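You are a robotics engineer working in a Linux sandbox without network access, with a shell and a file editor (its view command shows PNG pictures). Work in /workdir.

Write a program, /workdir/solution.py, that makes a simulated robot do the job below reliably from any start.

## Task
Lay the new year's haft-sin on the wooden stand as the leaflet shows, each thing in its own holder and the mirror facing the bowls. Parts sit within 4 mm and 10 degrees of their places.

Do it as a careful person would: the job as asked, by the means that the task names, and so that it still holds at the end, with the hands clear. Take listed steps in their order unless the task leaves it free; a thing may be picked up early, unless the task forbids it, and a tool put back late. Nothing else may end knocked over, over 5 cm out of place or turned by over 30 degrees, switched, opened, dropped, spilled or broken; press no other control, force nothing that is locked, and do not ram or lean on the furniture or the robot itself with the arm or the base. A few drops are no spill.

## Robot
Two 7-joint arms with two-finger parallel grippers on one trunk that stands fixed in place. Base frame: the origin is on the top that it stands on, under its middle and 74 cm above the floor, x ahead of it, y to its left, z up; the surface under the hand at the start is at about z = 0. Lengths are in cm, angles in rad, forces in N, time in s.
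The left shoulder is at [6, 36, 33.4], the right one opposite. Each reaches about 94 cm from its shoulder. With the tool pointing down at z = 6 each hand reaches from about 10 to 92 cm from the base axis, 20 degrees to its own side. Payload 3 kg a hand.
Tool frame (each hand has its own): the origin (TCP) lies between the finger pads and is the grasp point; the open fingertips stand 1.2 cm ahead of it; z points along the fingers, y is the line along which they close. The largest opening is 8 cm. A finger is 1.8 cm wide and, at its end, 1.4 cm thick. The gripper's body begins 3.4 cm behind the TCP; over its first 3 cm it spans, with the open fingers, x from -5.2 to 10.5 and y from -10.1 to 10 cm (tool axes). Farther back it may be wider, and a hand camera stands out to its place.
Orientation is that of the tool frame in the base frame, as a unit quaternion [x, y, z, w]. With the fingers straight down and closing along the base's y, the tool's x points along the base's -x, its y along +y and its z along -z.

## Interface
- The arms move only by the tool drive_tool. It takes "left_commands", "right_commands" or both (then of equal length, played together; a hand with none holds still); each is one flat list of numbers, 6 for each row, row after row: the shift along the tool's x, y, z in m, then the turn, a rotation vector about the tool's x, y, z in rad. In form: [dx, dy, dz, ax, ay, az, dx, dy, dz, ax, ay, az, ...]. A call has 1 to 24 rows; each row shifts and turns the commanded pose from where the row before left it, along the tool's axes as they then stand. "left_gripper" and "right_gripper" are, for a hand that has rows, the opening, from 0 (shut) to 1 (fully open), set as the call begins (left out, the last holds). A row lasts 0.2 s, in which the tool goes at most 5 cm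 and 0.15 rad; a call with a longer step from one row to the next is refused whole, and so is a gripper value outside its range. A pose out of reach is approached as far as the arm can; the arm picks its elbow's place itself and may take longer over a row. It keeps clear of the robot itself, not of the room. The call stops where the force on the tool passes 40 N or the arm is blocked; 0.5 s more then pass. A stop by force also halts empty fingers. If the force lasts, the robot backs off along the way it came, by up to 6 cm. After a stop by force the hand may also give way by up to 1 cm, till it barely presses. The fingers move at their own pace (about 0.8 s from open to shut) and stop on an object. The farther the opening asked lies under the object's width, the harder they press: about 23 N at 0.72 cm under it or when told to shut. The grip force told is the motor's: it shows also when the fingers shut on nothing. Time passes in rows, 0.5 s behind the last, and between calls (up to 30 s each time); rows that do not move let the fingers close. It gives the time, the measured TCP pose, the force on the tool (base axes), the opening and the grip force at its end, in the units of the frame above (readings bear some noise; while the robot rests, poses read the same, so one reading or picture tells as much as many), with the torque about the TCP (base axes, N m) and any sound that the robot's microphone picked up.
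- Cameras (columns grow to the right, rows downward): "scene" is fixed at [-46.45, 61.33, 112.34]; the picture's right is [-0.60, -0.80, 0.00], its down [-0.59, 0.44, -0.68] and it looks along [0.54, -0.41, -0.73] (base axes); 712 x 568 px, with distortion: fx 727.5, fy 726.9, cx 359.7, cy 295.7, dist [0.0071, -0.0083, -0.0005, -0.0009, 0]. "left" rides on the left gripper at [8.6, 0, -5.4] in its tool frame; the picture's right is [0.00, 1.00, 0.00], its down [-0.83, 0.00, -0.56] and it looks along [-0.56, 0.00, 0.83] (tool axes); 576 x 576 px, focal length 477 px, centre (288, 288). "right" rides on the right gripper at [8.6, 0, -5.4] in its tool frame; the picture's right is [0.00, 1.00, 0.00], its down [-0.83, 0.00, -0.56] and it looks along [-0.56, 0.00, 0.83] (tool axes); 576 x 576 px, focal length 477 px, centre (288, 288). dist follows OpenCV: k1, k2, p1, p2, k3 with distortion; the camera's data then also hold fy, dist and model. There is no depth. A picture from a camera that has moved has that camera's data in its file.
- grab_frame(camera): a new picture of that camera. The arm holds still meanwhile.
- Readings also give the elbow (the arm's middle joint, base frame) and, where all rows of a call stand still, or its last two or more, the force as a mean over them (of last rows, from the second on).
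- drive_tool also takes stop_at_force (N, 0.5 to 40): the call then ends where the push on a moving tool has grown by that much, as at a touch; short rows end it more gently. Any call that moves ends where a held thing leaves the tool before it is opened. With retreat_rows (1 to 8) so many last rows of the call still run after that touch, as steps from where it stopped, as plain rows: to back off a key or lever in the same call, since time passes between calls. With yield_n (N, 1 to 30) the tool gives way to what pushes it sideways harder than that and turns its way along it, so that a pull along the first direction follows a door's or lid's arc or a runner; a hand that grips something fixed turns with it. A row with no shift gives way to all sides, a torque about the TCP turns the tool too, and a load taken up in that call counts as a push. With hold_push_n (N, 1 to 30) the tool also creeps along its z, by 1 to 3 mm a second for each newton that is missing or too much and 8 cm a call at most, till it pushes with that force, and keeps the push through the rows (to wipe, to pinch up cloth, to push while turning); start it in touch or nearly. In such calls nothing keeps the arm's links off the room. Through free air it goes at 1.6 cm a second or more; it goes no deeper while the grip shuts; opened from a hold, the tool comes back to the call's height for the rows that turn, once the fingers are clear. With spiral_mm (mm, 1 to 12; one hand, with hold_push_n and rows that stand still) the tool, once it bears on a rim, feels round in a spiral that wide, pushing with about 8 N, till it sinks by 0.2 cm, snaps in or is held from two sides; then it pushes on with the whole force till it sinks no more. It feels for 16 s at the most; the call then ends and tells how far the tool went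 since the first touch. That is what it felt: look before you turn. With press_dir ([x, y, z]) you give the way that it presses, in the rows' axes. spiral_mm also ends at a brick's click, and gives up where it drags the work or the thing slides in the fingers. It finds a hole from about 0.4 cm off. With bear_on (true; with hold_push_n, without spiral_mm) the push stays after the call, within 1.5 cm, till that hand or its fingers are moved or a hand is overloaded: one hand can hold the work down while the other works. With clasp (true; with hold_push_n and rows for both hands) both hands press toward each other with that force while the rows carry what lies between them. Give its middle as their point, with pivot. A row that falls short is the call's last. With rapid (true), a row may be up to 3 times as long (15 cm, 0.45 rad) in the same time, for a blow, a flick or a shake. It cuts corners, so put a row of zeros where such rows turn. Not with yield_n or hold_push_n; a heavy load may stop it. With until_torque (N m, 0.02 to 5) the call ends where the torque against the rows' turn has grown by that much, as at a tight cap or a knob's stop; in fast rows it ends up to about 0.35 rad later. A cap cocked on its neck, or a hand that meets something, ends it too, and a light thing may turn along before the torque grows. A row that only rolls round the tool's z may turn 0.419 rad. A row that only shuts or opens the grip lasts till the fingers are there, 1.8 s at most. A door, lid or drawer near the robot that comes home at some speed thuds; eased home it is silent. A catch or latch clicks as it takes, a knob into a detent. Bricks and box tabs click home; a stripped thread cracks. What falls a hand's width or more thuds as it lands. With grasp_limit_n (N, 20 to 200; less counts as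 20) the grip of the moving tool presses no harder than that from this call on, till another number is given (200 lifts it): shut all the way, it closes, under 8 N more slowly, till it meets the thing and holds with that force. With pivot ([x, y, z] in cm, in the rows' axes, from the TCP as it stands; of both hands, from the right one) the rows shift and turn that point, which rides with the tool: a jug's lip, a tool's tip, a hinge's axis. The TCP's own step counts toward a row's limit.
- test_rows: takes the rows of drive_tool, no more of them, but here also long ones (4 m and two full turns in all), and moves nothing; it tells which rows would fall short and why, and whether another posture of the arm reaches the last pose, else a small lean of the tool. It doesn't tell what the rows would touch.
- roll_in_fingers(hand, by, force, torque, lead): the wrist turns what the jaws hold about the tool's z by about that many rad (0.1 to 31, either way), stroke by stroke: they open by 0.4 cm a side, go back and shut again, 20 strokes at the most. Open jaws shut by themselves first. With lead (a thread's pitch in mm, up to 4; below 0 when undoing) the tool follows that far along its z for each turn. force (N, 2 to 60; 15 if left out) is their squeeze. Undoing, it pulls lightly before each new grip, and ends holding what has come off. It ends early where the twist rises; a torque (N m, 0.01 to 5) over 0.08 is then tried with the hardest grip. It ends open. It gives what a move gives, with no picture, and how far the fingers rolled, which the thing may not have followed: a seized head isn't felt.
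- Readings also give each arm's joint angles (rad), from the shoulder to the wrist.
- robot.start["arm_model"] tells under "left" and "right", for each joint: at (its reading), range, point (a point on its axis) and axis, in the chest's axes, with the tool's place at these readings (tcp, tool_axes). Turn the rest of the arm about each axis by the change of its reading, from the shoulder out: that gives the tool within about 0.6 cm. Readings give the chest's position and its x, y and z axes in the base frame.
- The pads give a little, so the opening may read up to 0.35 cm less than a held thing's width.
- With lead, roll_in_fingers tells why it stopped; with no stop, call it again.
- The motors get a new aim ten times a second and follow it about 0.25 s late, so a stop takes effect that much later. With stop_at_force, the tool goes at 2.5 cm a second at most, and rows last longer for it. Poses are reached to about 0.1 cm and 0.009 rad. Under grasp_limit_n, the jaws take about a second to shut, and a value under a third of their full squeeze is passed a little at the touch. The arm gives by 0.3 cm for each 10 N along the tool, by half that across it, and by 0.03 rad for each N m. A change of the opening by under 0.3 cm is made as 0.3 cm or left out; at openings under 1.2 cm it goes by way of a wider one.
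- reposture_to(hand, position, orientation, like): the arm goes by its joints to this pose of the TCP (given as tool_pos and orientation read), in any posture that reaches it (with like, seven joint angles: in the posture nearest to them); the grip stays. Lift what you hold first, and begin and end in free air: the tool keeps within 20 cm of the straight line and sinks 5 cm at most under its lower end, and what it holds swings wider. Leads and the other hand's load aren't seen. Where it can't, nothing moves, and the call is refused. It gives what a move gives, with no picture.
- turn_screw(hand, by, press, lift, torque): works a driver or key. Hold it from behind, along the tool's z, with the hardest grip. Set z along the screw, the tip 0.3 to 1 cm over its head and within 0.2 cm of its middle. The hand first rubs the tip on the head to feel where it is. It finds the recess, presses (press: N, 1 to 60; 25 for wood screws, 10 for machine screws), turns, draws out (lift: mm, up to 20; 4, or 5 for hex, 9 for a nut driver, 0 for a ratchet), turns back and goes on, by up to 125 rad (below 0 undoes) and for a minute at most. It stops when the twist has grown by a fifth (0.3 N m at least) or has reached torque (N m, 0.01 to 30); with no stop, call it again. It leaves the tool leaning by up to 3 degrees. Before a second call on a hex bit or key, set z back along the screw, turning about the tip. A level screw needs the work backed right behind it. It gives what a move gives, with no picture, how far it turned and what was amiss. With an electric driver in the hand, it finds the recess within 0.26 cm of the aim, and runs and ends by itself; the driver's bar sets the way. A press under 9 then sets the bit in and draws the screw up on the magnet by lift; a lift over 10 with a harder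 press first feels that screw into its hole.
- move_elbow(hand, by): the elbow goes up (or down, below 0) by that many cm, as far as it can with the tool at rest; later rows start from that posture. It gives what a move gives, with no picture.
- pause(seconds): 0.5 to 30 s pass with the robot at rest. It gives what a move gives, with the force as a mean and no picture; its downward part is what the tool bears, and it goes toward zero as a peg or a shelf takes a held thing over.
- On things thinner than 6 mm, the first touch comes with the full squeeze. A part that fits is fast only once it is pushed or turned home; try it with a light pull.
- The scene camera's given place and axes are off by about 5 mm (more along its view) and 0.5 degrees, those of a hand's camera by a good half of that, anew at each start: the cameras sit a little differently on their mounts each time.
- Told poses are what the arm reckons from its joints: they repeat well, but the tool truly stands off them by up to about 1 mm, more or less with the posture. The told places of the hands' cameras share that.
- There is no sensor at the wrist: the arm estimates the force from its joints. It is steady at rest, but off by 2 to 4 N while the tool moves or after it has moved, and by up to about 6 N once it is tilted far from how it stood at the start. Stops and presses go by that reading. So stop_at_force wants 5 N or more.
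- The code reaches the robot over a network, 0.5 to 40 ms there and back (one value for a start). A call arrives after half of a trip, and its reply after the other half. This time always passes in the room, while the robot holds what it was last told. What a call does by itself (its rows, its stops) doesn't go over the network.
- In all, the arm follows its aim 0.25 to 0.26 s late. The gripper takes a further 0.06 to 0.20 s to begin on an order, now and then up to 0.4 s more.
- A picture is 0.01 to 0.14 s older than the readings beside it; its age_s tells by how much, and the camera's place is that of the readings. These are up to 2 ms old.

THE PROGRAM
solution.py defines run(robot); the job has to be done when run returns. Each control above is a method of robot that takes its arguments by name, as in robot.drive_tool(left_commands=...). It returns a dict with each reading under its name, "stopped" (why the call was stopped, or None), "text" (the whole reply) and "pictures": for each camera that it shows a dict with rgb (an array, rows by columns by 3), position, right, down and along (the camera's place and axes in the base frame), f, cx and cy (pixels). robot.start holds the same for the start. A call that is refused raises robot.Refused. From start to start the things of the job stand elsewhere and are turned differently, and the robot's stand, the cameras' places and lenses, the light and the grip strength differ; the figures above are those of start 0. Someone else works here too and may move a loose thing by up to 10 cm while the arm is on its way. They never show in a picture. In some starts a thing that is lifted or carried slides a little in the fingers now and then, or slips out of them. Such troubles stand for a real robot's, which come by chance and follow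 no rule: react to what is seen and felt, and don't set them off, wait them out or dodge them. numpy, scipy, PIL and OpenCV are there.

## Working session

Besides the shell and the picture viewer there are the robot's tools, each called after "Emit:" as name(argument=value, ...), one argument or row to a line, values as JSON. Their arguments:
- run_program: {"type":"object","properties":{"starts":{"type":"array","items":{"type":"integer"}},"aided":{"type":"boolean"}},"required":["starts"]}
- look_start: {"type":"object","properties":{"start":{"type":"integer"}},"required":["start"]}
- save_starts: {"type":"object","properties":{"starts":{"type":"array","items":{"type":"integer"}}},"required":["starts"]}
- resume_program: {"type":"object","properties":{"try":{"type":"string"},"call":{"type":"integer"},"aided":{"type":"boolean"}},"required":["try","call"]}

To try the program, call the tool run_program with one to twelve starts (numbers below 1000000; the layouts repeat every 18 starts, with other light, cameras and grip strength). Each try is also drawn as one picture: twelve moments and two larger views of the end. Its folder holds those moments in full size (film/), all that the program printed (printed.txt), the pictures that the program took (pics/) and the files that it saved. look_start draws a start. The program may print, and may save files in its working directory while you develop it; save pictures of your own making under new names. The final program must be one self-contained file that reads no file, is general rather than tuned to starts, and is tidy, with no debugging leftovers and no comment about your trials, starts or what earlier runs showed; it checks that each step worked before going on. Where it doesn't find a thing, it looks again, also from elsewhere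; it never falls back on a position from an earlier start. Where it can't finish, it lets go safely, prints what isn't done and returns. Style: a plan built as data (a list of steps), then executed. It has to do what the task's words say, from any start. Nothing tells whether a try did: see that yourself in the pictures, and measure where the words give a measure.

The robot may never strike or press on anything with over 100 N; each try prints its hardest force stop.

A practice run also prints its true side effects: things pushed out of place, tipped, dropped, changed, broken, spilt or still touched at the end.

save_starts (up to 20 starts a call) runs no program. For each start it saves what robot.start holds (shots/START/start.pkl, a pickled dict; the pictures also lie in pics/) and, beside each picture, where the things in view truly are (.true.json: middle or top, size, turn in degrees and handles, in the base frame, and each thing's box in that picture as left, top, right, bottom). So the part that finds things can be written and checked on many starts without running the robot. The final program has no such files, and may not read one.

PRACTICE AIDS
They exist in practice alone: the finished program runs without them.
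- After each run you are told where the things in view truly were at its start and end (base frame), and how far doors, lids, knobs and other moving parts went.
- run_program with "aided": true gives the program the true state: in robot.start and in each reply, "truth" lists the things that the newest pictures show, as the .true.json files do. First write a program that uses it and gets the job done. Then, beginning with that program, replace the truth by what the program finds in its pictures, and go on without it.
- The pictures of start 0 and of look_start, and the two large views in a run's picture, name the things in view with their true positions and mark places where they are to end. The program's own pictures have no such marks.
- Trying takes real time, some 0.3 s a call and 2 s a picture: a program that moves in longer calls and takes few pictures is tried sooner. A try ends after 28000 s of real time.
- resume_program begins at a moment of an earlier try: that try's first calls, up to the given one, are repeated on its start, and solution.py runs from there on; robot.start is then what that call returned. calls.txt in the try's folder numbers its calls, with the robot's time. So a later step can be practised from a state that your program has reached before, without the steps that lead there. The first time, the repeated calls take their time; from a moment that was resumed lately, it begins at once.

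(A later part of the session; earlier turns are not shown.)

```bash
cd /workdir/dev; cat p5_route.py
```

```text
# ------------------------------------------------------------------------------ planning a transfer

TRAVEL_HEIGHT = 30.0               # of the empty hand, over everything on the table
ENTRY = 6.0                        # the last stretch to a grasp goes along the fingers
PLAY, TIGHT_PLAY = 1.5, 0.9        # how much wider than a thing the jaws open: upright, fallen
HAND_ROOM, LINK_ROOM, CARRY_ROOM = 0.35, 1.0, 1.8      # the least clearances
CARRY_HEIGHT = 6.0                 # the least for a load, so that it passes over a stray bowl
CARRY_STEPS = 10
WARY = 3.0                         # more room to the idle arm, for routes that the robot must not refuse
LEAN_COST = 4.0                    # for each rad of lean
ALL_YAWS = np.arange(-180, 180, 4) * DEG
TIGHT_ROOM = 0.12                  # the hand's least clearance at a fallen thing
RIGHTING_LEANS = np.arange(-76, 45, 5) * DEG           # at which a fallen thing may be taken up
SHIFTING_LEANS = np.arange(-50, 31, 10) * DEG          # the same, to shift it as it lies
SETTING_LEANS = np.array([-56, 36]) * DEG              # between which it may be set down askew
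SQUARE, OBLIQUE = 0.22, 0.55       # sines of how far the jaws may be off square to it, to turn or to shift it
PUSH_LENGTHS = np.arange(10.0)     # of a push that frees a thing which the jaws can't get round
PUSH_LEANS = np.array([0, -20, -40, 25]) * DEG


@dataclass
class Hold:
    """One way to have a thing in the fingers."""
    cost: float
    yaws: tuple                    # those that the hand may have at the thing, and at its goal
    leans: tuple                   # likewise; a change stands a fallen thing up
    grip: float                    # the height on the thing at which the jaws take it
    gap: float                     # their opening before and after
    lift: float = 0.0              # how far the TCP stays over that point
    room: float = HAND_ROOM

    def tool(self, thing, yaw):
        """The tool's pose at the thing, with the jaws square to a mirror or a fallen candle."""
        if not thing.kind.stout and (lies(thing.frame) or not thing.kind.round):
            square = azimuth(thing.frame) if thing.kind.round else heading(thing.frame) + np.pi / 2
            yaw += wrapped(2 * (square - yaw)) / 2
        point = thing.place + self.grip * thing.frame[:3, 2] + self.lift * UP
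        return backed(tool_pose([*point, yaw, self.leans[0]]), thing.kind.short)

    def held(self, thing, tool):
        """The thing's frame in the tool's, once the jaws have centred it and, if they can, set it square."""
        held = np.linalg.inv(tool) @ thing.frame
        grip = held[:3, 3] + self.grip * held[:3, 2]
        if not thing.kind.cradled:
            held = pose(turn=turn_onto(held[:3, 2], held[:3, 2] * (1, 0, 1))) @ held
        return shifted(held, grip * (1, 0, 1) - held[:3, 3] - self.grip * held[:3, 2])


@dataclass
class Route:
    """How one arm takes a thing from where it stands to its goal."""
    arm: Arm
    hold: Hold
    joints: np.ndarray             # the posture over the thing
    carry: np.ndarray              # stances from over the thing to over the goal
    release: np.ndarray            # the tool's pose at the goal
    path: np.ndarray               # all the tool's poses, from over the thing to clear of the goal
    cost: float


def backed(tool, by):
    return shifted(tool, -by * tool[..., :3, 2])


def at_height(tool, z):
    return shifted(tool, np.multiply.outer(z - tool[..., 2, 3], UP))


def way_out(tool):
    """Poses (..., n, 4, 4) that take an open hand from a grasp to the travel height."""
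    entry = backed(tool, ENTRY)
    heights = np.linspace(entry[..., 2, 3], TRAVEL_HEIGHT, 4)
    return np.stack([backed(tool, ENTRY / 2), *[at_height(entry, z) for z in heights]], -3)


def skyline(solids):
    """For each cell of the table's map, the height that keeps clear of the solids."""
    rows, columns = (corner + CELL * np.arange(count) for corner, count in zip(MAP_CORNER, MAP_CELLS))
    heights = np.full(MAP_CELLS, CARRY_HEIGHT)
    for solid in solids:
        centre, size = solid.frame[:3, 3], np.linalg.norm(solid.span) + solid.grown + CARRY_ROOM
        near = np.ix_(np.abs(rows - centre[0]) < size, np.abs(columns - centre[1]) < size)
        top = centre[2] + np.abs(solid.frame[2, :3]) @ solid.span + solid.grown
        if 0 < top and 2 * centre[2] - top < TRAVEL_HEIGHT:
            over = solid.distance(grid(rows[near[0]], columns[near[1]], centre[2:])) < CARRY_ROOM
            heights[near] = np.maximum(heights[near], (top + CARRY_ROOM) * over.reshape(heights[near].shape))
    return heights


def carries(arm, starts, ends, load, heights):
    """The lowest level ways between stances, round the arm's foot or nearer to it."""
    foot = complex(*arm.chain.shoulder[:2])
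    first, last = (stances[:, 0] + 1j * stances[:, 1] - foot for stances in (starts, ends))
    part = np.linspace(0, 1, 3 * CARRY_STEPS + 1)[:, None]
    straight = first + part * (last - first)
    arc = (abs(first) + part * (abs(last) - abs(first))) * np.exp(
        1j * (np.angle(first) + part * (np.angle(last) - np.angle(first))))
    ways = []
    for bulge in (arc, straight, straight * (1 - part * (1 - part))):
        way = np.swapaxes(starts + part[..., None] * (ends - starts), 0, 1)
        way[..., 0], way[..., 1], way[..., 2] = (bulge.T + foot).real, (bulge.T + foot).imag, 0
        points = moved(tool_pose(way), load)
        cells = np.rint((points[..., :2] - MAP_CORNER) / CELL).astype(int).clip(0, np.array(MAP_CELLS) - 1)
        tops = heights[cells[..., 0], cells[..., 1]]
        tops[:, :3] *= tops[:, :3] < TRAVEL_HEIGHT             # it may set out from close by a wall
        needed = (tops - points[..., 2]).max((1, 2))
        way[..., 2] = np.maximum(needed, np.maximum(starts[:, 2], ends[:, 2]) + 3)[:, None]
        ways.append(way[:, ::3])
    ways = np.array(ways)
    return ways[np.argmin(ways[:, :, 0, 2] + np.arange(3)[:, None], 0), np.arange(len(starts))]


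def squeeze(room, least, ample):
    """What it costs to have only this much room: nothing if it is ample, endless under the least."""
    return np.where(room < least, np.inf, 3 * np.clip((ample - room) / (ample - least), 0, 1) ** 2)


def crowding(own, world):
    """What an arm's tight room costs; the robot guards its own parts, so there it may be tried."""
    return squeeze(own, -1.0, 5) + 6 * np.maximum(0, LINK_ROOM - own) + squeeze(world, LINK_ROOM, 5)


def hand_room(tools, gap, solids):
    """The room that the open hand has at these poses and on its way to them."""
    return np.min([clearance(moved(backed(tools, by), hand_points(gap)), solids)
                   for by in np.linspace(0, ENTRY, 3)], 0)


def roomy_stances(hold, end, point, anchor, solids):
    """Stances at one end of a route that put the tool's anchor at a point, and what their tightness costs.

    The best yaw of each sector is kept; right at the robot's trunk, where few will do, all are.
    """
    stances = np.array([(0, 0, 0, yaw, hold.leans[end]) for yaw in hold.yaws[end]])
    stances[:, :3] = point - tool_pose(stances)[:, :3, :3] @ anchor
    room = hand_room(tool_pose(stances), hold.gap, solids)
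    sectors = np.array_split(np.arange(len(stances)), min(18 if point[0] > 10 else 90, len(stances)))
    best = [sector[np.argmax(room[sector])] for sector in sectors if room[sector].max() > hold.room]
    return stances[best], squeeze(room[best], hold.room, 1.6)


def footholds(arm, tools, solids):
    """Postures that reach these poses and can rise from them: the pose's index, the way up, the cost."""
    index, q = arm.chain.postures(tools)
    rising, rises = arm.chain.follow(q, way_out(tools[index]))
    rising = np.concatenate([q[:, None], rising], 1)
    costs = (2 * arm.chain.strain(rising) + crowding(*arm.chain.room(rising, *solids))).max(1, initial=0)
    good = rises & (costs < np.inf)
    return index[good], rising[good], costs[good]


def routes_with(arm, hold, picks, places, load, solids, heights):
    """The routes that one arm has between roomy stances."""
    ends = []
    for stances, tightness in (picks, places):
        index, rising, costs = footholds(arm, tool_pose(stances), solids)
        if not len(index):
            return []
        ends.append((stances[index], rising, costs + tightness[index]))
    (picks, pick_q, pick_cost), (places, place_q, place_cost) = ends
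    apart = np.abs(pick_q[:, None, 0] - place_q[:, 0]).sum(2)
    costs = hold.cost + pick_cost[:, None] + place_cost + 0.3 * apart
    order = np.argsort(costs, None)
    for batch in range(0, min(len(order), 240), 40):
        i, j = np.tile(np.unravel_index(order[batch:batch + 40], costs.shape), 2)
        starts, ends = picks[i], places[j]
        turn = wrapped(ends[:, 3] - starts[:, 3])
        ends[:, 3] = starts[:, 3] + turn - 2 * np.pi * np.sign(turn) * (np.arange(len(i)) >= len(i) / 2)
        carry = carries(arm, starts, ends, load, heights)
        grasp, release = tool_pose(starts)[:, None], tool_pose(ends)[:, None]
        onward = np.concatenate([tool_pose(carry), release, way_out(release[:, 0])], 1)
        q, arrives = arm.chain.follow(pick_q[i, 0], onward)
        good = np.flatnonzero(arrives & (carry[:, 0, 2] < TRAVEL_HEIGHT + 5))
        totals = (costs[i, j][good] + 0.15 * carry[good, 0, 2] + 2 * arm.chain.strain(q[good]).max(1)
                  + crowding(*arm.chain.room(q[good], *solids)).max(1))
        path = np.concatenate([way_out(grasp[:, 0])[:, -4::-1], grasp, onward[:, :-3], onward[:, -1:]], 1)
        found = [Route(arm, hold, pick_q[i[k], -1], carry[k], release[k, 0], path[k], total)
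                 for k, total in zip(good, totals) if total < np.inf]
        if found:
            return found
    return []


def lean_cost(lean):
    return LEAN_COST * (abs(lean) + max(lean, 0))


def upright_holds(thing, goal):
    """The ways to hold a thing that stands."""
    kind = thing.kind
    sides = [(ALL_YAWS, ALL_YAWS)] if kind.round else [
        [[heading(frame) + half] for frame in (thing.frame, goal)] for half in (np.pi / 2, -np.pi / 2)]
    return [Hold(lean_cost((lean - kind.leans[0]) * DEG), yaws, (lean * DEG,) * 2,
                 kind.grip, kind.width + PLAY) for lean in kind.leans for yaws in sides]


def toppled(thing):
    """Whether a stout thing lies so far over that it has to be stood up before it is laid."""
    return thing.kind.stout and tilt(thing.frame) > 35 * DEG


def allowed_askew(thing, goal):
    """How far short of its goal's tilt a fallen thing may be let go, and be nearer to standing for it."""
    if lies(goal) or not toppled(thing):
        return 0.0
    if thing.kind.cradled:
        return tilt(thing.frame) - 30 * DEG
    return 100 * DEG if tilt(thing.frame) > 120 * DEG else thing.kind.steady * DEG


def fallen_holds(thing, goal, solids):
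    """The ways to hold a fallen thing and to turn it as its goal is, or nearly so."""
    kind, axis, found = thing.kind, thing.frame[:3, 2], []
    slack = allowed_askew(thing, goal)
    slant, leans, darings = SQUARE, RIGHTING_LEANS, (1, 0.3) if kind.cradled else (1,)
    if lies(goal) and kind.stout:
        slant, leans = 1.0 if kind.cradled else OBLIQUE, SHIFTING_LEANS
    for side in np.arange(0, 360, 12 if kind.stout else 180) * DEG:
        yaw = azimuth(thing.frame) + side
        along, across = pose(turn=-yaw * UP)[:2, :3] @ axis
        turn = np.arctan2(along, axis[2]) * (1 - tilt(goal) / tilt(thing.frame))
        yaws = [yaw], [azimuth(goal) + side] if lies(goal) else ALL_YAWS
        width = np.ptp(kind.hull @ (np.sqrt(1 - across ** 2), 0, across)) if kind.cradled else kind.width
        for lean, grip, daring in product(leans, kind.grips, darings) if abs(across) <= slant else ():
            wanted = wrapped(lean + turn)
            last = np.clip(wanted, *daring * SETTING_LEANS) if slack else wanted
            askew = abs(wanted - last)
            if askew > slack or not -95 * DEG < last < 60 * DEG or daring < 1 and not askew:
                continue
            cost = ((lean_cost(lean) + lean_cost(last)) / 2 + 8 * abs(across)
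                    + 12 * askew + 5 * (askew > 10 * DEG) * kind.footed)
            hold = Hold(cost, yaws, (lean, last), grip, width + TIGHT_PLAY, room=TIGHT_ROOM)
            lifts = np.arange(0, 0.8, 0.1)
            tools = shifted(np.tile(hold.tool(thing, yaw), (len(lifts), 1, 1)), lifts[:, None] * UP)
            room = hand_room(tools, hold.gap, solids)
            fits = ((room > TIGHT_ROOM) & (kind.short + lifts * np.cos(lean) < 0.9)
                    & (clearance(moved(tools, finger_points(kind.width)), solids) > 0)
                    & (clearance(moved(tools, HAND_BODY), thing.solids()) > 0))
            if fits.any():
                best = np.argmin(np.where(fits, 2 * lifts + squeeze(room, TIGHT_ROOM, 0.5), np.inf))
                found.append(replace(hold, cost=cost + 2 * lifts[best], lift=lifts[best]))
    return found


def surroundings(arms, thing, things, margin=0.0):
    """All that stands round a thing, and the same sorted for each arm as Chain.room takes it."""
    low = [TABLE] + [solid for other in things if other is not thing for solid in other.solids()]
    return WALL + MAST + low, {arm: (MAST + idle.chain.solids(PARKED, margin), WALL, low)
                               for arm, idle in zip(arms, arms[::-1])}


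def hindrances(arms, thing, things):
    """What is in a thing's way on the table."""
    feet = [solid for arm in arms for solid in arm.chain.foot]
    return WALL + MAST + feet + [solid for other in things if other is not thing for solid in other.solids()]


def plan_routes(arms, thing, goal, things, margin=0.0):
    """The ways to bring the thing to the goal, the best first."""
    kind, routes, served = thing.kind, [], 0
    standing, solids = surroundings(arms, thing, things, margin)
    if clearance(moved(goal, kind.hull), [solid for other in things if other.kind.grip and other is not thing
                                          for solid in other.solids()]) < 0:
        return []
    heights = skyline(standing + [replace(solid, grown=-1.5) for arm in arms for solid in arm.chain.foot])
    if lies(thing.frame):
        holds = fallen_holds(thing, goal, standing)
        tools = np.array([hold.tool(thing, hold.yaws[0][0]) for hold in holds]).reshape(-1, 4, 4)
        holds = [holds[i] for i in {i for arm in arms for i in footholds(arm, tools, solids[arm])[0]}]
    else:
        thing = replace(thing, frame=pose(thing.place, heading(thing.frame) * UP))
        holds = upright_holds(thing, goal)
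    for hold in sorted(holds, key=lambda hold: hold.cost):
        if served == 8 or any(route.cost < 5 + hold.cost for route in routes):
            break
        grasp = hold.tool(thing, hold.yaws[0][0])
        held, release = hold.held(thing, grasp), tool_pose([0, 0, 0, 0, hold.leans[1]])
        spot, under = (np.r_[(frame @ pose(hold.grip * UP))[:2, 3], kind.lowest(frame)]
                       for frame in (goal, release @ held))
        picks = roomy_stances(hold, 0, thing.place, (thing.place - grasp[:3, 3]) @ grasp[:3, :3], standing)
        places = roomy_stances(hold, 1, spot, under @ release[:3, :3], standing)
        load = np.vstack([hand_points(kind.width)[::2], *[solid.at(held).filling() for solid in kind.solids]])
        found = [route for arm in arms if len(picks[0]) and len(places[0])
                 for route in routes_with(arm, hold, picks, places, load, solids[arm], heights)]
        routes, served = routes + found, served + bool(found)
    return sorted(routes, key=lambda route: route.cost)


def varied(routes, count=6):
    """The best routes of which no two are alike."""
    chosen = []
    for route in routes:
        if all(route.arm is not other.arm or np.abs(route.joints - other.joints).max() > 0.6
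               or abs(route.carry[-1, 3] - other.carry[-1, 3]) > 0.8 for other in chosen):
            chosen.append(route)
    return chosen[:count]


def free_spots(arms, thing, things):
    """Places on the table with room all round for the thing, those handy for both arms first."""
    spots = grid(np.arange(12, 64, 3), np.arange(-57, 58, 3), [0])
    room = clearance(spots[:, None] + 1.5 * UP, hindrances(arms, thing, things), enough=12.0)
    reach = np.array([np.linalg.norm(spots[:, :2] - arm.chain.shoulder[:2], axis=1) for arm in arms])
    chosen = []
    for i in np.argsort(np.square((reach - 48) / 12).sum(0) - room):
        if room[i] > 5 and all(np.linalg.norm(spots[i] - spot) > 9 for spot in [thing.place, *chosen]):
            chosen.append(spots[i])
    return chosen[:8]


def next_goals(arms, thing, goal, things):
    """Where a thing may go next on its way to the goal: a toppled bowl is stood on the table first."""
    if toppled(thing) and thing.kind.footed:
        return [pose(spot) for spot in free_spots(arms, thing, things)]
    return [goal]


def asides(arms, thing, things, tried):
    """Poses for a thing on free spots: upright, or else lying, turned in ways that were not tried first."""
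    spots = free_spots(arms, thing, things)
    if thing.kind.stout and not toppled(thing):
        return [pose(spot) for spot in spots]
    lying = pose(turn=(0, tilt(thing.frame) if thing.kind.stout else np.pi / 2, 0)) @ pose(-thing.kind.middle)
    lying = shifted(lying, -thing.kind.lowest(lying) * UP)
    turns = np.roll([180, 120, 240, 60, 300], -tried) * DEG
    return [pose(spot, turn * UP) @ lying for turn in turns for spot in spots[:4]]


def detours(arms, thing, goal, things, shifts):
    """Moves, of the thing or of one in its way, that bring it nearer to a route to the goal.

    shifts tells for each kind how often it was shifted as it lay.
    """
    def can_go_on(thing, things, shifting):
        goals = next_goals(arms, thing, goal, things)[:2]
        goals += asides(arms, thing, things, 0)[:10:3] if shifting and lies(thing.frame) else []
        return any(plan_routes(arms, thing, one, things, WARY) for one in goals)

    def remoteness(other):
        apart = min(np.linalg.norm(other.middle - place) for place in (thing.middle, goal[:3, 3]))
        return apart + 15 * bool(other.holder)

    for spot in next_goals(arms, thing, goal, things) if toppled(thing) else ():
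        if plan_routes(arms, thing, spot, things):
            yield thing, spot
    movers = [other for other in things if other.kind.stout or other.kind.grip and lies(other.frame)]
    for mover in sorted(movers, key=remoteness)[:5]:
        without, misses, itself = [other for other in things if other is not mover], 0, mover is thing
        helps = itself or can_go_on(thing, without, True)
        for spot in asides(arms, mover, things, shifts[mover.name]) if helps else ():
            after = replace(mover, frame=spot)
            if misses < 8 and can_go_on(after if itself else thing, [*without, after], not itself):
                if plan_routes(arms, mover, spot, things):
                    yield mover, spot
                misses += 1


def free_shifts(arms, thing, things):
    """Shifts along the table that nothing hinders, those that leave the thing most room first."""
    solids, points, found = hindrances(arms, thing, things), moved(thing.frame, thing.kind.hull), []
    for way in circle(1, 0, count=24):
        room = np.minimum.accumulate(clearance(points + PUSH_LENGTHS[:, None, None] * way, solids))
        shift = PUSH_LENGTHS[room > min(room[0], 0.5) - 0.15][-1] * way
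        end = (thing.middle + shift) * (1, 1, 0)
        if np.linalg.norm(shift) > 2.5 and abs(end[1]) < max(60, abs(thing.middle[1])):
            low, high = clearance((end + np.outer((1, 7), UP))[:, None], solids, enough=14.0)
            found.append((0.1 * np.linalg.norm(end - (40, 0, 0)) - low - high, shift))
    return [shift for _, shift in sorted(found, key=lambda one: one[0])]


def pushes(arms, thing, things):
    """Ways for shut fingers to push a thing into the open: arm, posture, first and last tool pose."""
    standing, solids = surroundings(arms, thing, things)
    shifts = free_shifts(arms, thing, things) if thing.kind.lowest(thing.frame) < 0.4 else []
    for shift, aside, lean in product(shifts, (0, 0.4, -0.4), PUSH_LEANS):
        aim = thing.middle + aside * thing.kind.width * np.cross(UP, unit(shift))
        line = aim + max(0, 1.6 - aim[2]) * UP - np.outer(np.arange(0, 10, 0.25), unit(shift))
        behind = line[np.argmax(clearance(line[:, None], thing.solids()) > 2)]
        shut = Hold(0.0, (ALL_YAWS,), (lean,), grip=0.0, gap=0.0, room=TIGHT_ROOM)
        stances, tightness = roomy_stances(shut, 0, behind, np.zeros(3), standing + thing.solids())
        for arm in arms if len(stances) else ():
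            index, rising, costs = footholds(arm, tool_pose(stances), solids[arm])
            along = np.stack([shifted(tool_pose(stances[index]), part * shift) for part in (0, 0.5, 1)], 1)
            q, arrives = arm.chain.follow(rising[:, 0], np.concatenate([along, way_out(along[:, -1])], 1))
            costs += (tightness[index] + crowding(*arm.chain.room(q, *solids[arm])).max(1)
                      + squeeze(hand_room(along, 0, standing).min(1), TIGHT_ROOM, 1))
            for i in [i for i in np.argsort(costs) if arrives[i] and costs[i] < np.inf][:1]:
                yield arm, rising[i, -1], along[i, 0], along[i, -1]
```

```bash
cd /workdir/dev; cat p6_scene.py; cat c.sh sm2.sh; cat x_fall.py falls.json
```

```text
# ------------------------------------------------------------------------------ looking about

# Views of the table, for the left hand and mirrored for the right: target, distance, yaw, lean.
SURVEY = [((50, 16, 0), 58, 0, -15), ((18, 18, 0), 55, 0, -45), ((18, 56, 0), 55, 40, -35),
          ((50, 52, 0), 58, 10, -15)]
STAND_VIEWS = [(70, -22), (0, -5), (-90, -15), (-160, -28)]
SEARCH_SPOTS = grid([8, 28, 48, 66], np.linspace(-66, 66, 7), [0])
UNSEEN = {"leaflet": box((45, 80), (-90, 90), (0, 27)),       # where these may be till they are found
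          "mirror": box((-5, 80), (-90, 90), (0, 18))}
MOVABLE = [name for name, kind in KINDS.items() if kind.grip]
FINDING_ORDER = [["stand"], ["leaflet"], ["rack"], ["egg rest"], ["mirror"], MOVABLE]


@dataclass
class Outlook:
    """A posture to look from."""
    cost: float
    along: np.ndarray              # the way that the camera looks
    joints: np.ndarray


class Scene:
    """What is known of the table, and the looks of the empty hands that keep it up to date."""

    def __init__(self, robot):
        readings = dict(robot.start)
        self.arms = [Arm(robot, readings, side) for side in ("left", "right")]
        self.things, self.last_seen = [], {}

    def named(self, name):
        return next((thing for thing in self.things if thing.name == name), None)

    def missing(self, names):
        return [name for name in names
                if sum(thing.name == name for thing in self.things) < KINDS[name].count]

    def lose(self, thing, place):
        self.things.remove(thing)
        self.last_seen[thing.name] = np.array([*place[:2], 2.0])

    def other(self, arm):
        return self.arms[arm is self.arms[0]]

    def room_along(self, arm, postures):
        """The room that the arm has in these postures: to the robot, and to everything else."""
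        idle = self.other(arm)
        standing = [solid for thing in self.things for solid in thing.solids()]
        standing += [solid for name, solid in UNSEEN.items() if not self.named(name)]
        return arm.chain.room(postures, MAST + idle.chain.solids(idle.joints), [TABLE, *WALL, *standing])

    def travel(self, arm, q):
        """Take the empty hand to a posture, over everything on the table; tells whether it could."""
        def cost(way):
            own, world = (excused(room) for room in self.room_along(arm, way))
            return crowding(own - 1.5, world).max() + 0.01 * len(way)

        if arm.tool[2, 3] < TRAVEL_HEIGHT - 1:
            arm.drive([at_height(arm.tool, TRAVEL_HEIGHT)])
        if arm.gap < OPEN - 0.2:
            arm.set_gap(OPEN)
        tried = []
        while np.abs(arm.joints - q).max() > 0.03:
            ways = joint_ways(arm.joints, q)
            for count in (5, len(ways)):
                costs = [np.inf if i in tried else cost(way) for i, way in enumerate(ways[:count])]
                if min(costs) < np.inf:
                    break
            tried.append(np.argmin(costs))
            if min(costs) == np.inf or len(tried) > 4:
                return False
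            if arm.swing(ways[tried[-1]]):
                break
        return True

    def take_over(self, arm):
        """Get the other arm out of this one's way."""
        if np.abs(self.other(arm).joints - PARKED).max() > 0.3:
            self.travel(self.other(arm), PARKED)

    def ease(self, arm, postures):
        """What it costs to look from these postures; endless where there is too little room."""
        own, world = self.room_along(arm, postures)
        return 2 * arm.chain.strain(postures) + crowding(own - 1.5, world - 1.0)

    def look_from(self, arm, target, distance, yaw, lean):
        """A list with the view from there, or an empty one if the arm can't get there."""
        self.take_over(arm)
        postures = arm.chain.postures(viewpoint(target, distance, yaw * arm.sign * DEG, lean * DEG)[None])[1]
        for q in postures:
            if self.ease(arm, q[None])[0] < np.inf and self.travel(arm, q):
                return [picture(arm)]
        return []

    def outlooks(self, arm, target, distances, leans, screens=()):
        """Postures with a free sight of the target, the easiest first."""
        screens = [*screens, *MAST, *[solid for one in self.arms for solid in one.chain.foot]]
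        screens += [solid for thing in self.things for solid in thing.solids()
                    if not thing.kind.floor and np.linalg.norm((thing.middle - target)[:2]) > 2]
        sides = grid(distances, np.arange(-180, 180, 15) * DEG, np.array(leans) * DEG)
        tools = np.array([viewpoint(target, *side) for side in sides])
        index, postures = arm.chain.postures(tools)
        before_mast = tools[index, 0, 3] > -2
        index, postures = index[before_mast], postures[before_mast]
        if not len(index):
            return []
        sights = np.linspace(target, moved(tools[index], CAMERA_AT[None])[:, 0], 30, axis=1)[:, 2:]
        screened = squeeze(clearance(sights, screens), 0.5, 3)
        costs = self.ease(arm, postures) + 0.1 * sides[index, 0] + 2 * screened
        return [Outlook(costs[i], tools[index[i], :3, :3] @ CAMERA_ALONG, postures[i])
                for i in np.argsort(costs) if costs[i] < np.inf]

    def views_from(self, arm, outlooks, count, apart, views=()):
        """These views and more, up to the count, from the first outlooks that are this angle apart."""
        views = list(views)
        for outlook in outlooks:
            new = all(outlook.along @ view.frame[:3, 2] < np.cos(apart) for view in views)
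            if len(views) < count and new and self.travel(arm, outlook.joints):
                views.append(picture(arm))
        return views

    def look_round(self, target, count, distances=(38, 48)):
        """Up to this many views of a place, from sides that are well apart."""
        views = []
        for arm in sorted(self.arms, key=lambda arm: abs(np.linalg.norm(target - arm.chain.shoulder) - 50)):
            if len(views) < count:
                self.take_over(arm)
                outlooks = self.outlooks(arm, target, distances, (0, -15))
                views = self.views_from(arm, outlooks, count, 30 * DEG, views)
        return views

    def confirmed(self, thing):
        """Whether a sighting is good, or else is borne out by a closer look."""
        views = self.look_round(thing.middle, 2) if thing.kind.grip and thing.quality < SURE else []
        if views:
            seen = remeasured(views, thing, self.things, 0.7)
            thing.frame, thing.quality = seen.frame, seen.quality
        return thing.quality > FOUND

    def take_stock(self, names, views):
        """Enter what the views show of these kinds, and look for the rest where they show least."""
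        def enter(views):
            for group in FINDING_ORDER:
                found = find(views, self.missing(name for name in group if name in names), self.things, HINT)
                self.things += [thing for thing in found if self.confirmed(thing)]

        def coverage(spot):
            return sum(view.shows(Thing("apple", pose(spot)), self.things) > 0.9 for view in views)

        enter(views)
        for spot in sorted(SEARCH_SPOTS, key=coverage) if self.missing(names) else ():
            enter(self.look_round(spot, 2))
            if not self.missing(names):
                return

    def survey(self):
        """Find the stand, set the cameras right by its holders, and find everything round it."""
        for arm in self.arms:
            back = shifted(arm.tool, (min(0, 58 - arm.tool[0, 3]), 0, 2))
            arm.drive([back, at_height(back, 40)])
        for arm in sorted(self.arms, key=lambda arm: -arm.sign * arm.tool[1, 3]):
            self.travel(arm, PARKED)
        views = [view for arm in self.arms for target, *rest in SURVEY
                 for view in self.look_from(arm, np.array(target) * (1, arm.sign, 1), *rest)]
        self.take_stock(["stand"], views)
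        stand = self.named("stand")
        if not stand:
            raise DeadEnd("the stand was not found")
        top = stand.place + STAND_TOP * UP
        for arm in self.arms[::-1]:
            close = [view for side in STAND_VIEWS for view in self.look_from(arm, top, 42, *side)]
            fit = calibrate(close, stand) if len(close) > 1 else None
            if not fit or fit.agreed < 0.6:
                raise DeadEnd("the stand's holders could not be made out")
            stand.frame = arm.stand = fit.frame
            views += close
        self.take_stock(KINDS, views)

    def search(self, name):
        """Look for a thing, upright or fallen: where it was last seen, then all over the table."""
        near = self.last_seen.get(name, self.named("stand").place)
        for spot in [near, *sorted(SEARCH_SPOTS, key=lambda spot: np.linalg.norm(spot - near))]:
            for glimpsed in glimpses(self.look_round(spot, 2), name, self.things)[:1]:
                views = self.look_round(glimpsed.middle, 3, (30, 38, 48))
                seen = find_anyhow(views, name, self.things)
                if seen:
                    self.things.append(seen)
                    for view in views:
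                        self.refresh(view, but=seen)
                    return
        raise DeadEnd(f"the {name} was not found")

    def find_lost(self):
        while self.missing(MOVABLE):
            self.search(self.missing(MOVABLE)[0])

    def loose(self):
        return [thing for thing in self.things if thing.kind.grip and not thing.holder]

    def in_sight(self, view, thing):
        return view.shows(thing, self.things) > 0.7 and view.depth(thing.middle) < 65

    def follow(self, thing, views):
        """Whether the views show the thing about where it was; if so they set its place right."""
        seen = remeasured(views, thing, self.things, 0.5)
        if seen.there:
            thing.frame = seen.frame
        return seen.there

    def recount(self, things, views=()):
        """Strike out those of the things that neither the views nor a closer look show in their place."""
        views = list(views)
        for thing in things:
            if not any(self.in_sight(view, thing) and self.follow(thing, [view]) for view in views):
                close = self.look_round(thing.middle, 2)
                views += close
                if close and not self.follow(thing, close):
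                    self.lose(thing, thing.middle)

    def refresh(self, view, but=None):
        """Bring the loose things up to date with a view; gives those that it should show but doesn't."""
        unsure = [thing for thing in self.loose() if thing is not but]
        in_sight = [thing for thing in unsure if self.in_sight(view, thing)]
        gone = [thing for thing in in_sight if not self.follow(thing, [view])]
        unsure = [thing for thing in unsure if thing in gone or thing not in in_sight]
        sure = [thing for thing in self.things if thing not in unsure]
        for seen in find([view], {thing.name for thing in unsure}, sure):
            thing = min((thing for thing in unsure if thing.name == seen.name),
                        key=lambda thing: np.linalg.norm(thing.place - seen.place))
            if (not lies(thing.frame) and np.linalg.norm(thing.place - seen.place) < 13
                    and (thing in gone or seen.quality > 0.8 and view.depth(seen.middle) < 65)):
                thing.frame = seen.frame
                gone = [other for other in gone if other is not thing]
        return gone

    def review_stand(self, count):
        """Look whether the stand is still in its place, and follow it if not; gives the views."""
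        stand = self.named("stand")
        views = self.look_round(stand.place + STAND_TOP * UP, count)
        guesses = [stand, *find(views, ["stand"], [])] if views else []
        seen = max((measured(views, guess, self.things, (0.5, 0.5, 0, 0, 0, DEG)) for guess in guesses),
                   key=lambda seen: seen.agreed, default=stand)
        shift = seen.frame @ np.linalg.inv(stand.frame)
        if seen.quality > FOUND and np.linalg.norm(seen.place - stand.place) + 20 * abs(heading(shift)) > 0.3:
            for thing in [stand, *[thing for thing in self.things if thing.holder]]:
                thing.frame = shift @ thing.frame
            for arm in self.arms:
                arm.stand = shift @ arm.stand
        return views

    def stand_shift(self, view, near):
        """The move that takes the stand, round a pose on it, to where the view shows it."""
        stand = self.named("stand")
        seen, pushed = (measured([view], replace(stand, frame=view.arm.stand), self.things,
                                 (size, size, 0.08, 0, 0, 1.4 * size * DEG), near) for size in (0.15, 0.4))
        return (pushed if pushed.agreed > seen.agreed + 0.1 else seen).frame @ np.linalg.inv(stand.frame)


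def excused(room):
    """The room along a way, with what its two ends lack made up near them."""
    first, last = LINK_ROOM + 0.5 - room[[0, -1]]
    fading = 0.15 * np.arange(len(room))
    return room + np.maximum(first - fading, last - fading[::-1]).clip(0)


def picture(arm):
    """A view from the arm's camera, once the arm has come to rest."""
    arm.call("pause", seconds=0.5)
    return View(arm, arm.robot.grab_frame(camera=arm.side)["pictures"][arm.side])


#!/bin/bash
sed 's/np.float64//g;s/array//g;s/  */ /g' | cut -c1-${1:-160}
#!/bin/bash
# one line per run: troubles, finds, moves
for d in /workdir/runs/$1_*; do awk -v d=$(basename $d) '/TROUBLE/ && !/refused/ && !/has slipped/ {t=$0; sub(/ t [0-9].*/,"",t); sub(/ *TROUBLE /,"",t); gsub(/the /,"",t); t=substr(t,1,34); if(t!=lt) out=out " | " t; lt=t} /has slipped/ {out=out " SLIP"} /FOUND/ {s=$0; match(s,/tilt [0-9]+/); f=substr(s,RSTART+5,RLENGTH-5); match(s,/truetilt [0-9]+/); out=out " F" f "/" substr(s,RSTART+9,RLENGTH-9)} /MAKE WAY/ {out=out " MW"} /NOT SEATED/ {out=out " ns"} /stopped/ && !/TROUBLE/ && !/it sank/ {out=out " STOP"} /VERDICT/ {v=substr($0,1,90)} /^END/ {e=$0} END{print d, v, e; print "    " substr(out,1,520)}' $d/trace.txt; done
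# practice: the normal job, but my own hand lets chosen things fall (once each), to exercise the recovery
import os,json,tracer,hs
from tracer import *
S=int(os.getcwd().split('start')[-1].split('_')[0]); rng=np.random.default_rng(S)
TODO=json.load(open('/workdir/dev/falls.json'))[str(S)]
opick=Job.pick
def pick(job,route,th):
    held=opick(job,route,th); arm=route.arm
    if th.name in TODO and not lies(th.frame):
        TODO.remove(th.name)
        up=shifted(arm.tool,(*rng.uniform(-.3,.3,2),rng.uniform(4,7)))
        arm.drive([up],stride=1.5)
        turn=rng.choice([-1,1])*rng.uniform(.25,.5) if th.name!='wheatgrass' else rng.uniform(.35,.5)
        if th.name!='mirror': arm.drive([shifted(up,UP)@pose(turn=(0,turn,0))],swing=.1)
        else: arm.drive([shifted(up,(*rng.uniform(-.5,.5,2),0))])
        arm.drive([shifted(arm.tool,3*UP)],stride=1.5,gap=th.kind.width+1.5); arm.call('pause',seconds=1); arm.drive([shifted(arm.tool,8*UP)]); arm.set_gap(0)
        say('  TROUBLE OWN DROP',th.name,arm.tool[:3,3])
    return held
Job.pick=pick
def run(robot): tracer.run(robot)
# from start 120 on: push each fallen thing once before anything else, to exercise the push
PUSHED=set(); oline=Job.line_up; oway=Job.make_way
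def first_push(th): return 120<=S<130 and lies(th.frame) and th.name not in PUSHED
Job.line_up=lambda job,th,g: None if first_push(th) else oline(job,th,g)
def way(job,th,g):
    if not first_push(th): return oway(job,th,g)
    PUSHED.add(th.name)
    sh=job.push_free(th); job.lose(th,th.middle+sh); raise Trouble('own push')
Job.make_way=way
{"111":["wheatgrass"],"115":["wheatgrass"],"121":["wheatgrass","candle"],"123":["wheatgrass","apple"],"131":["candle","samanu","coins"],"132":["apple","garlic","vinegar"]}
```

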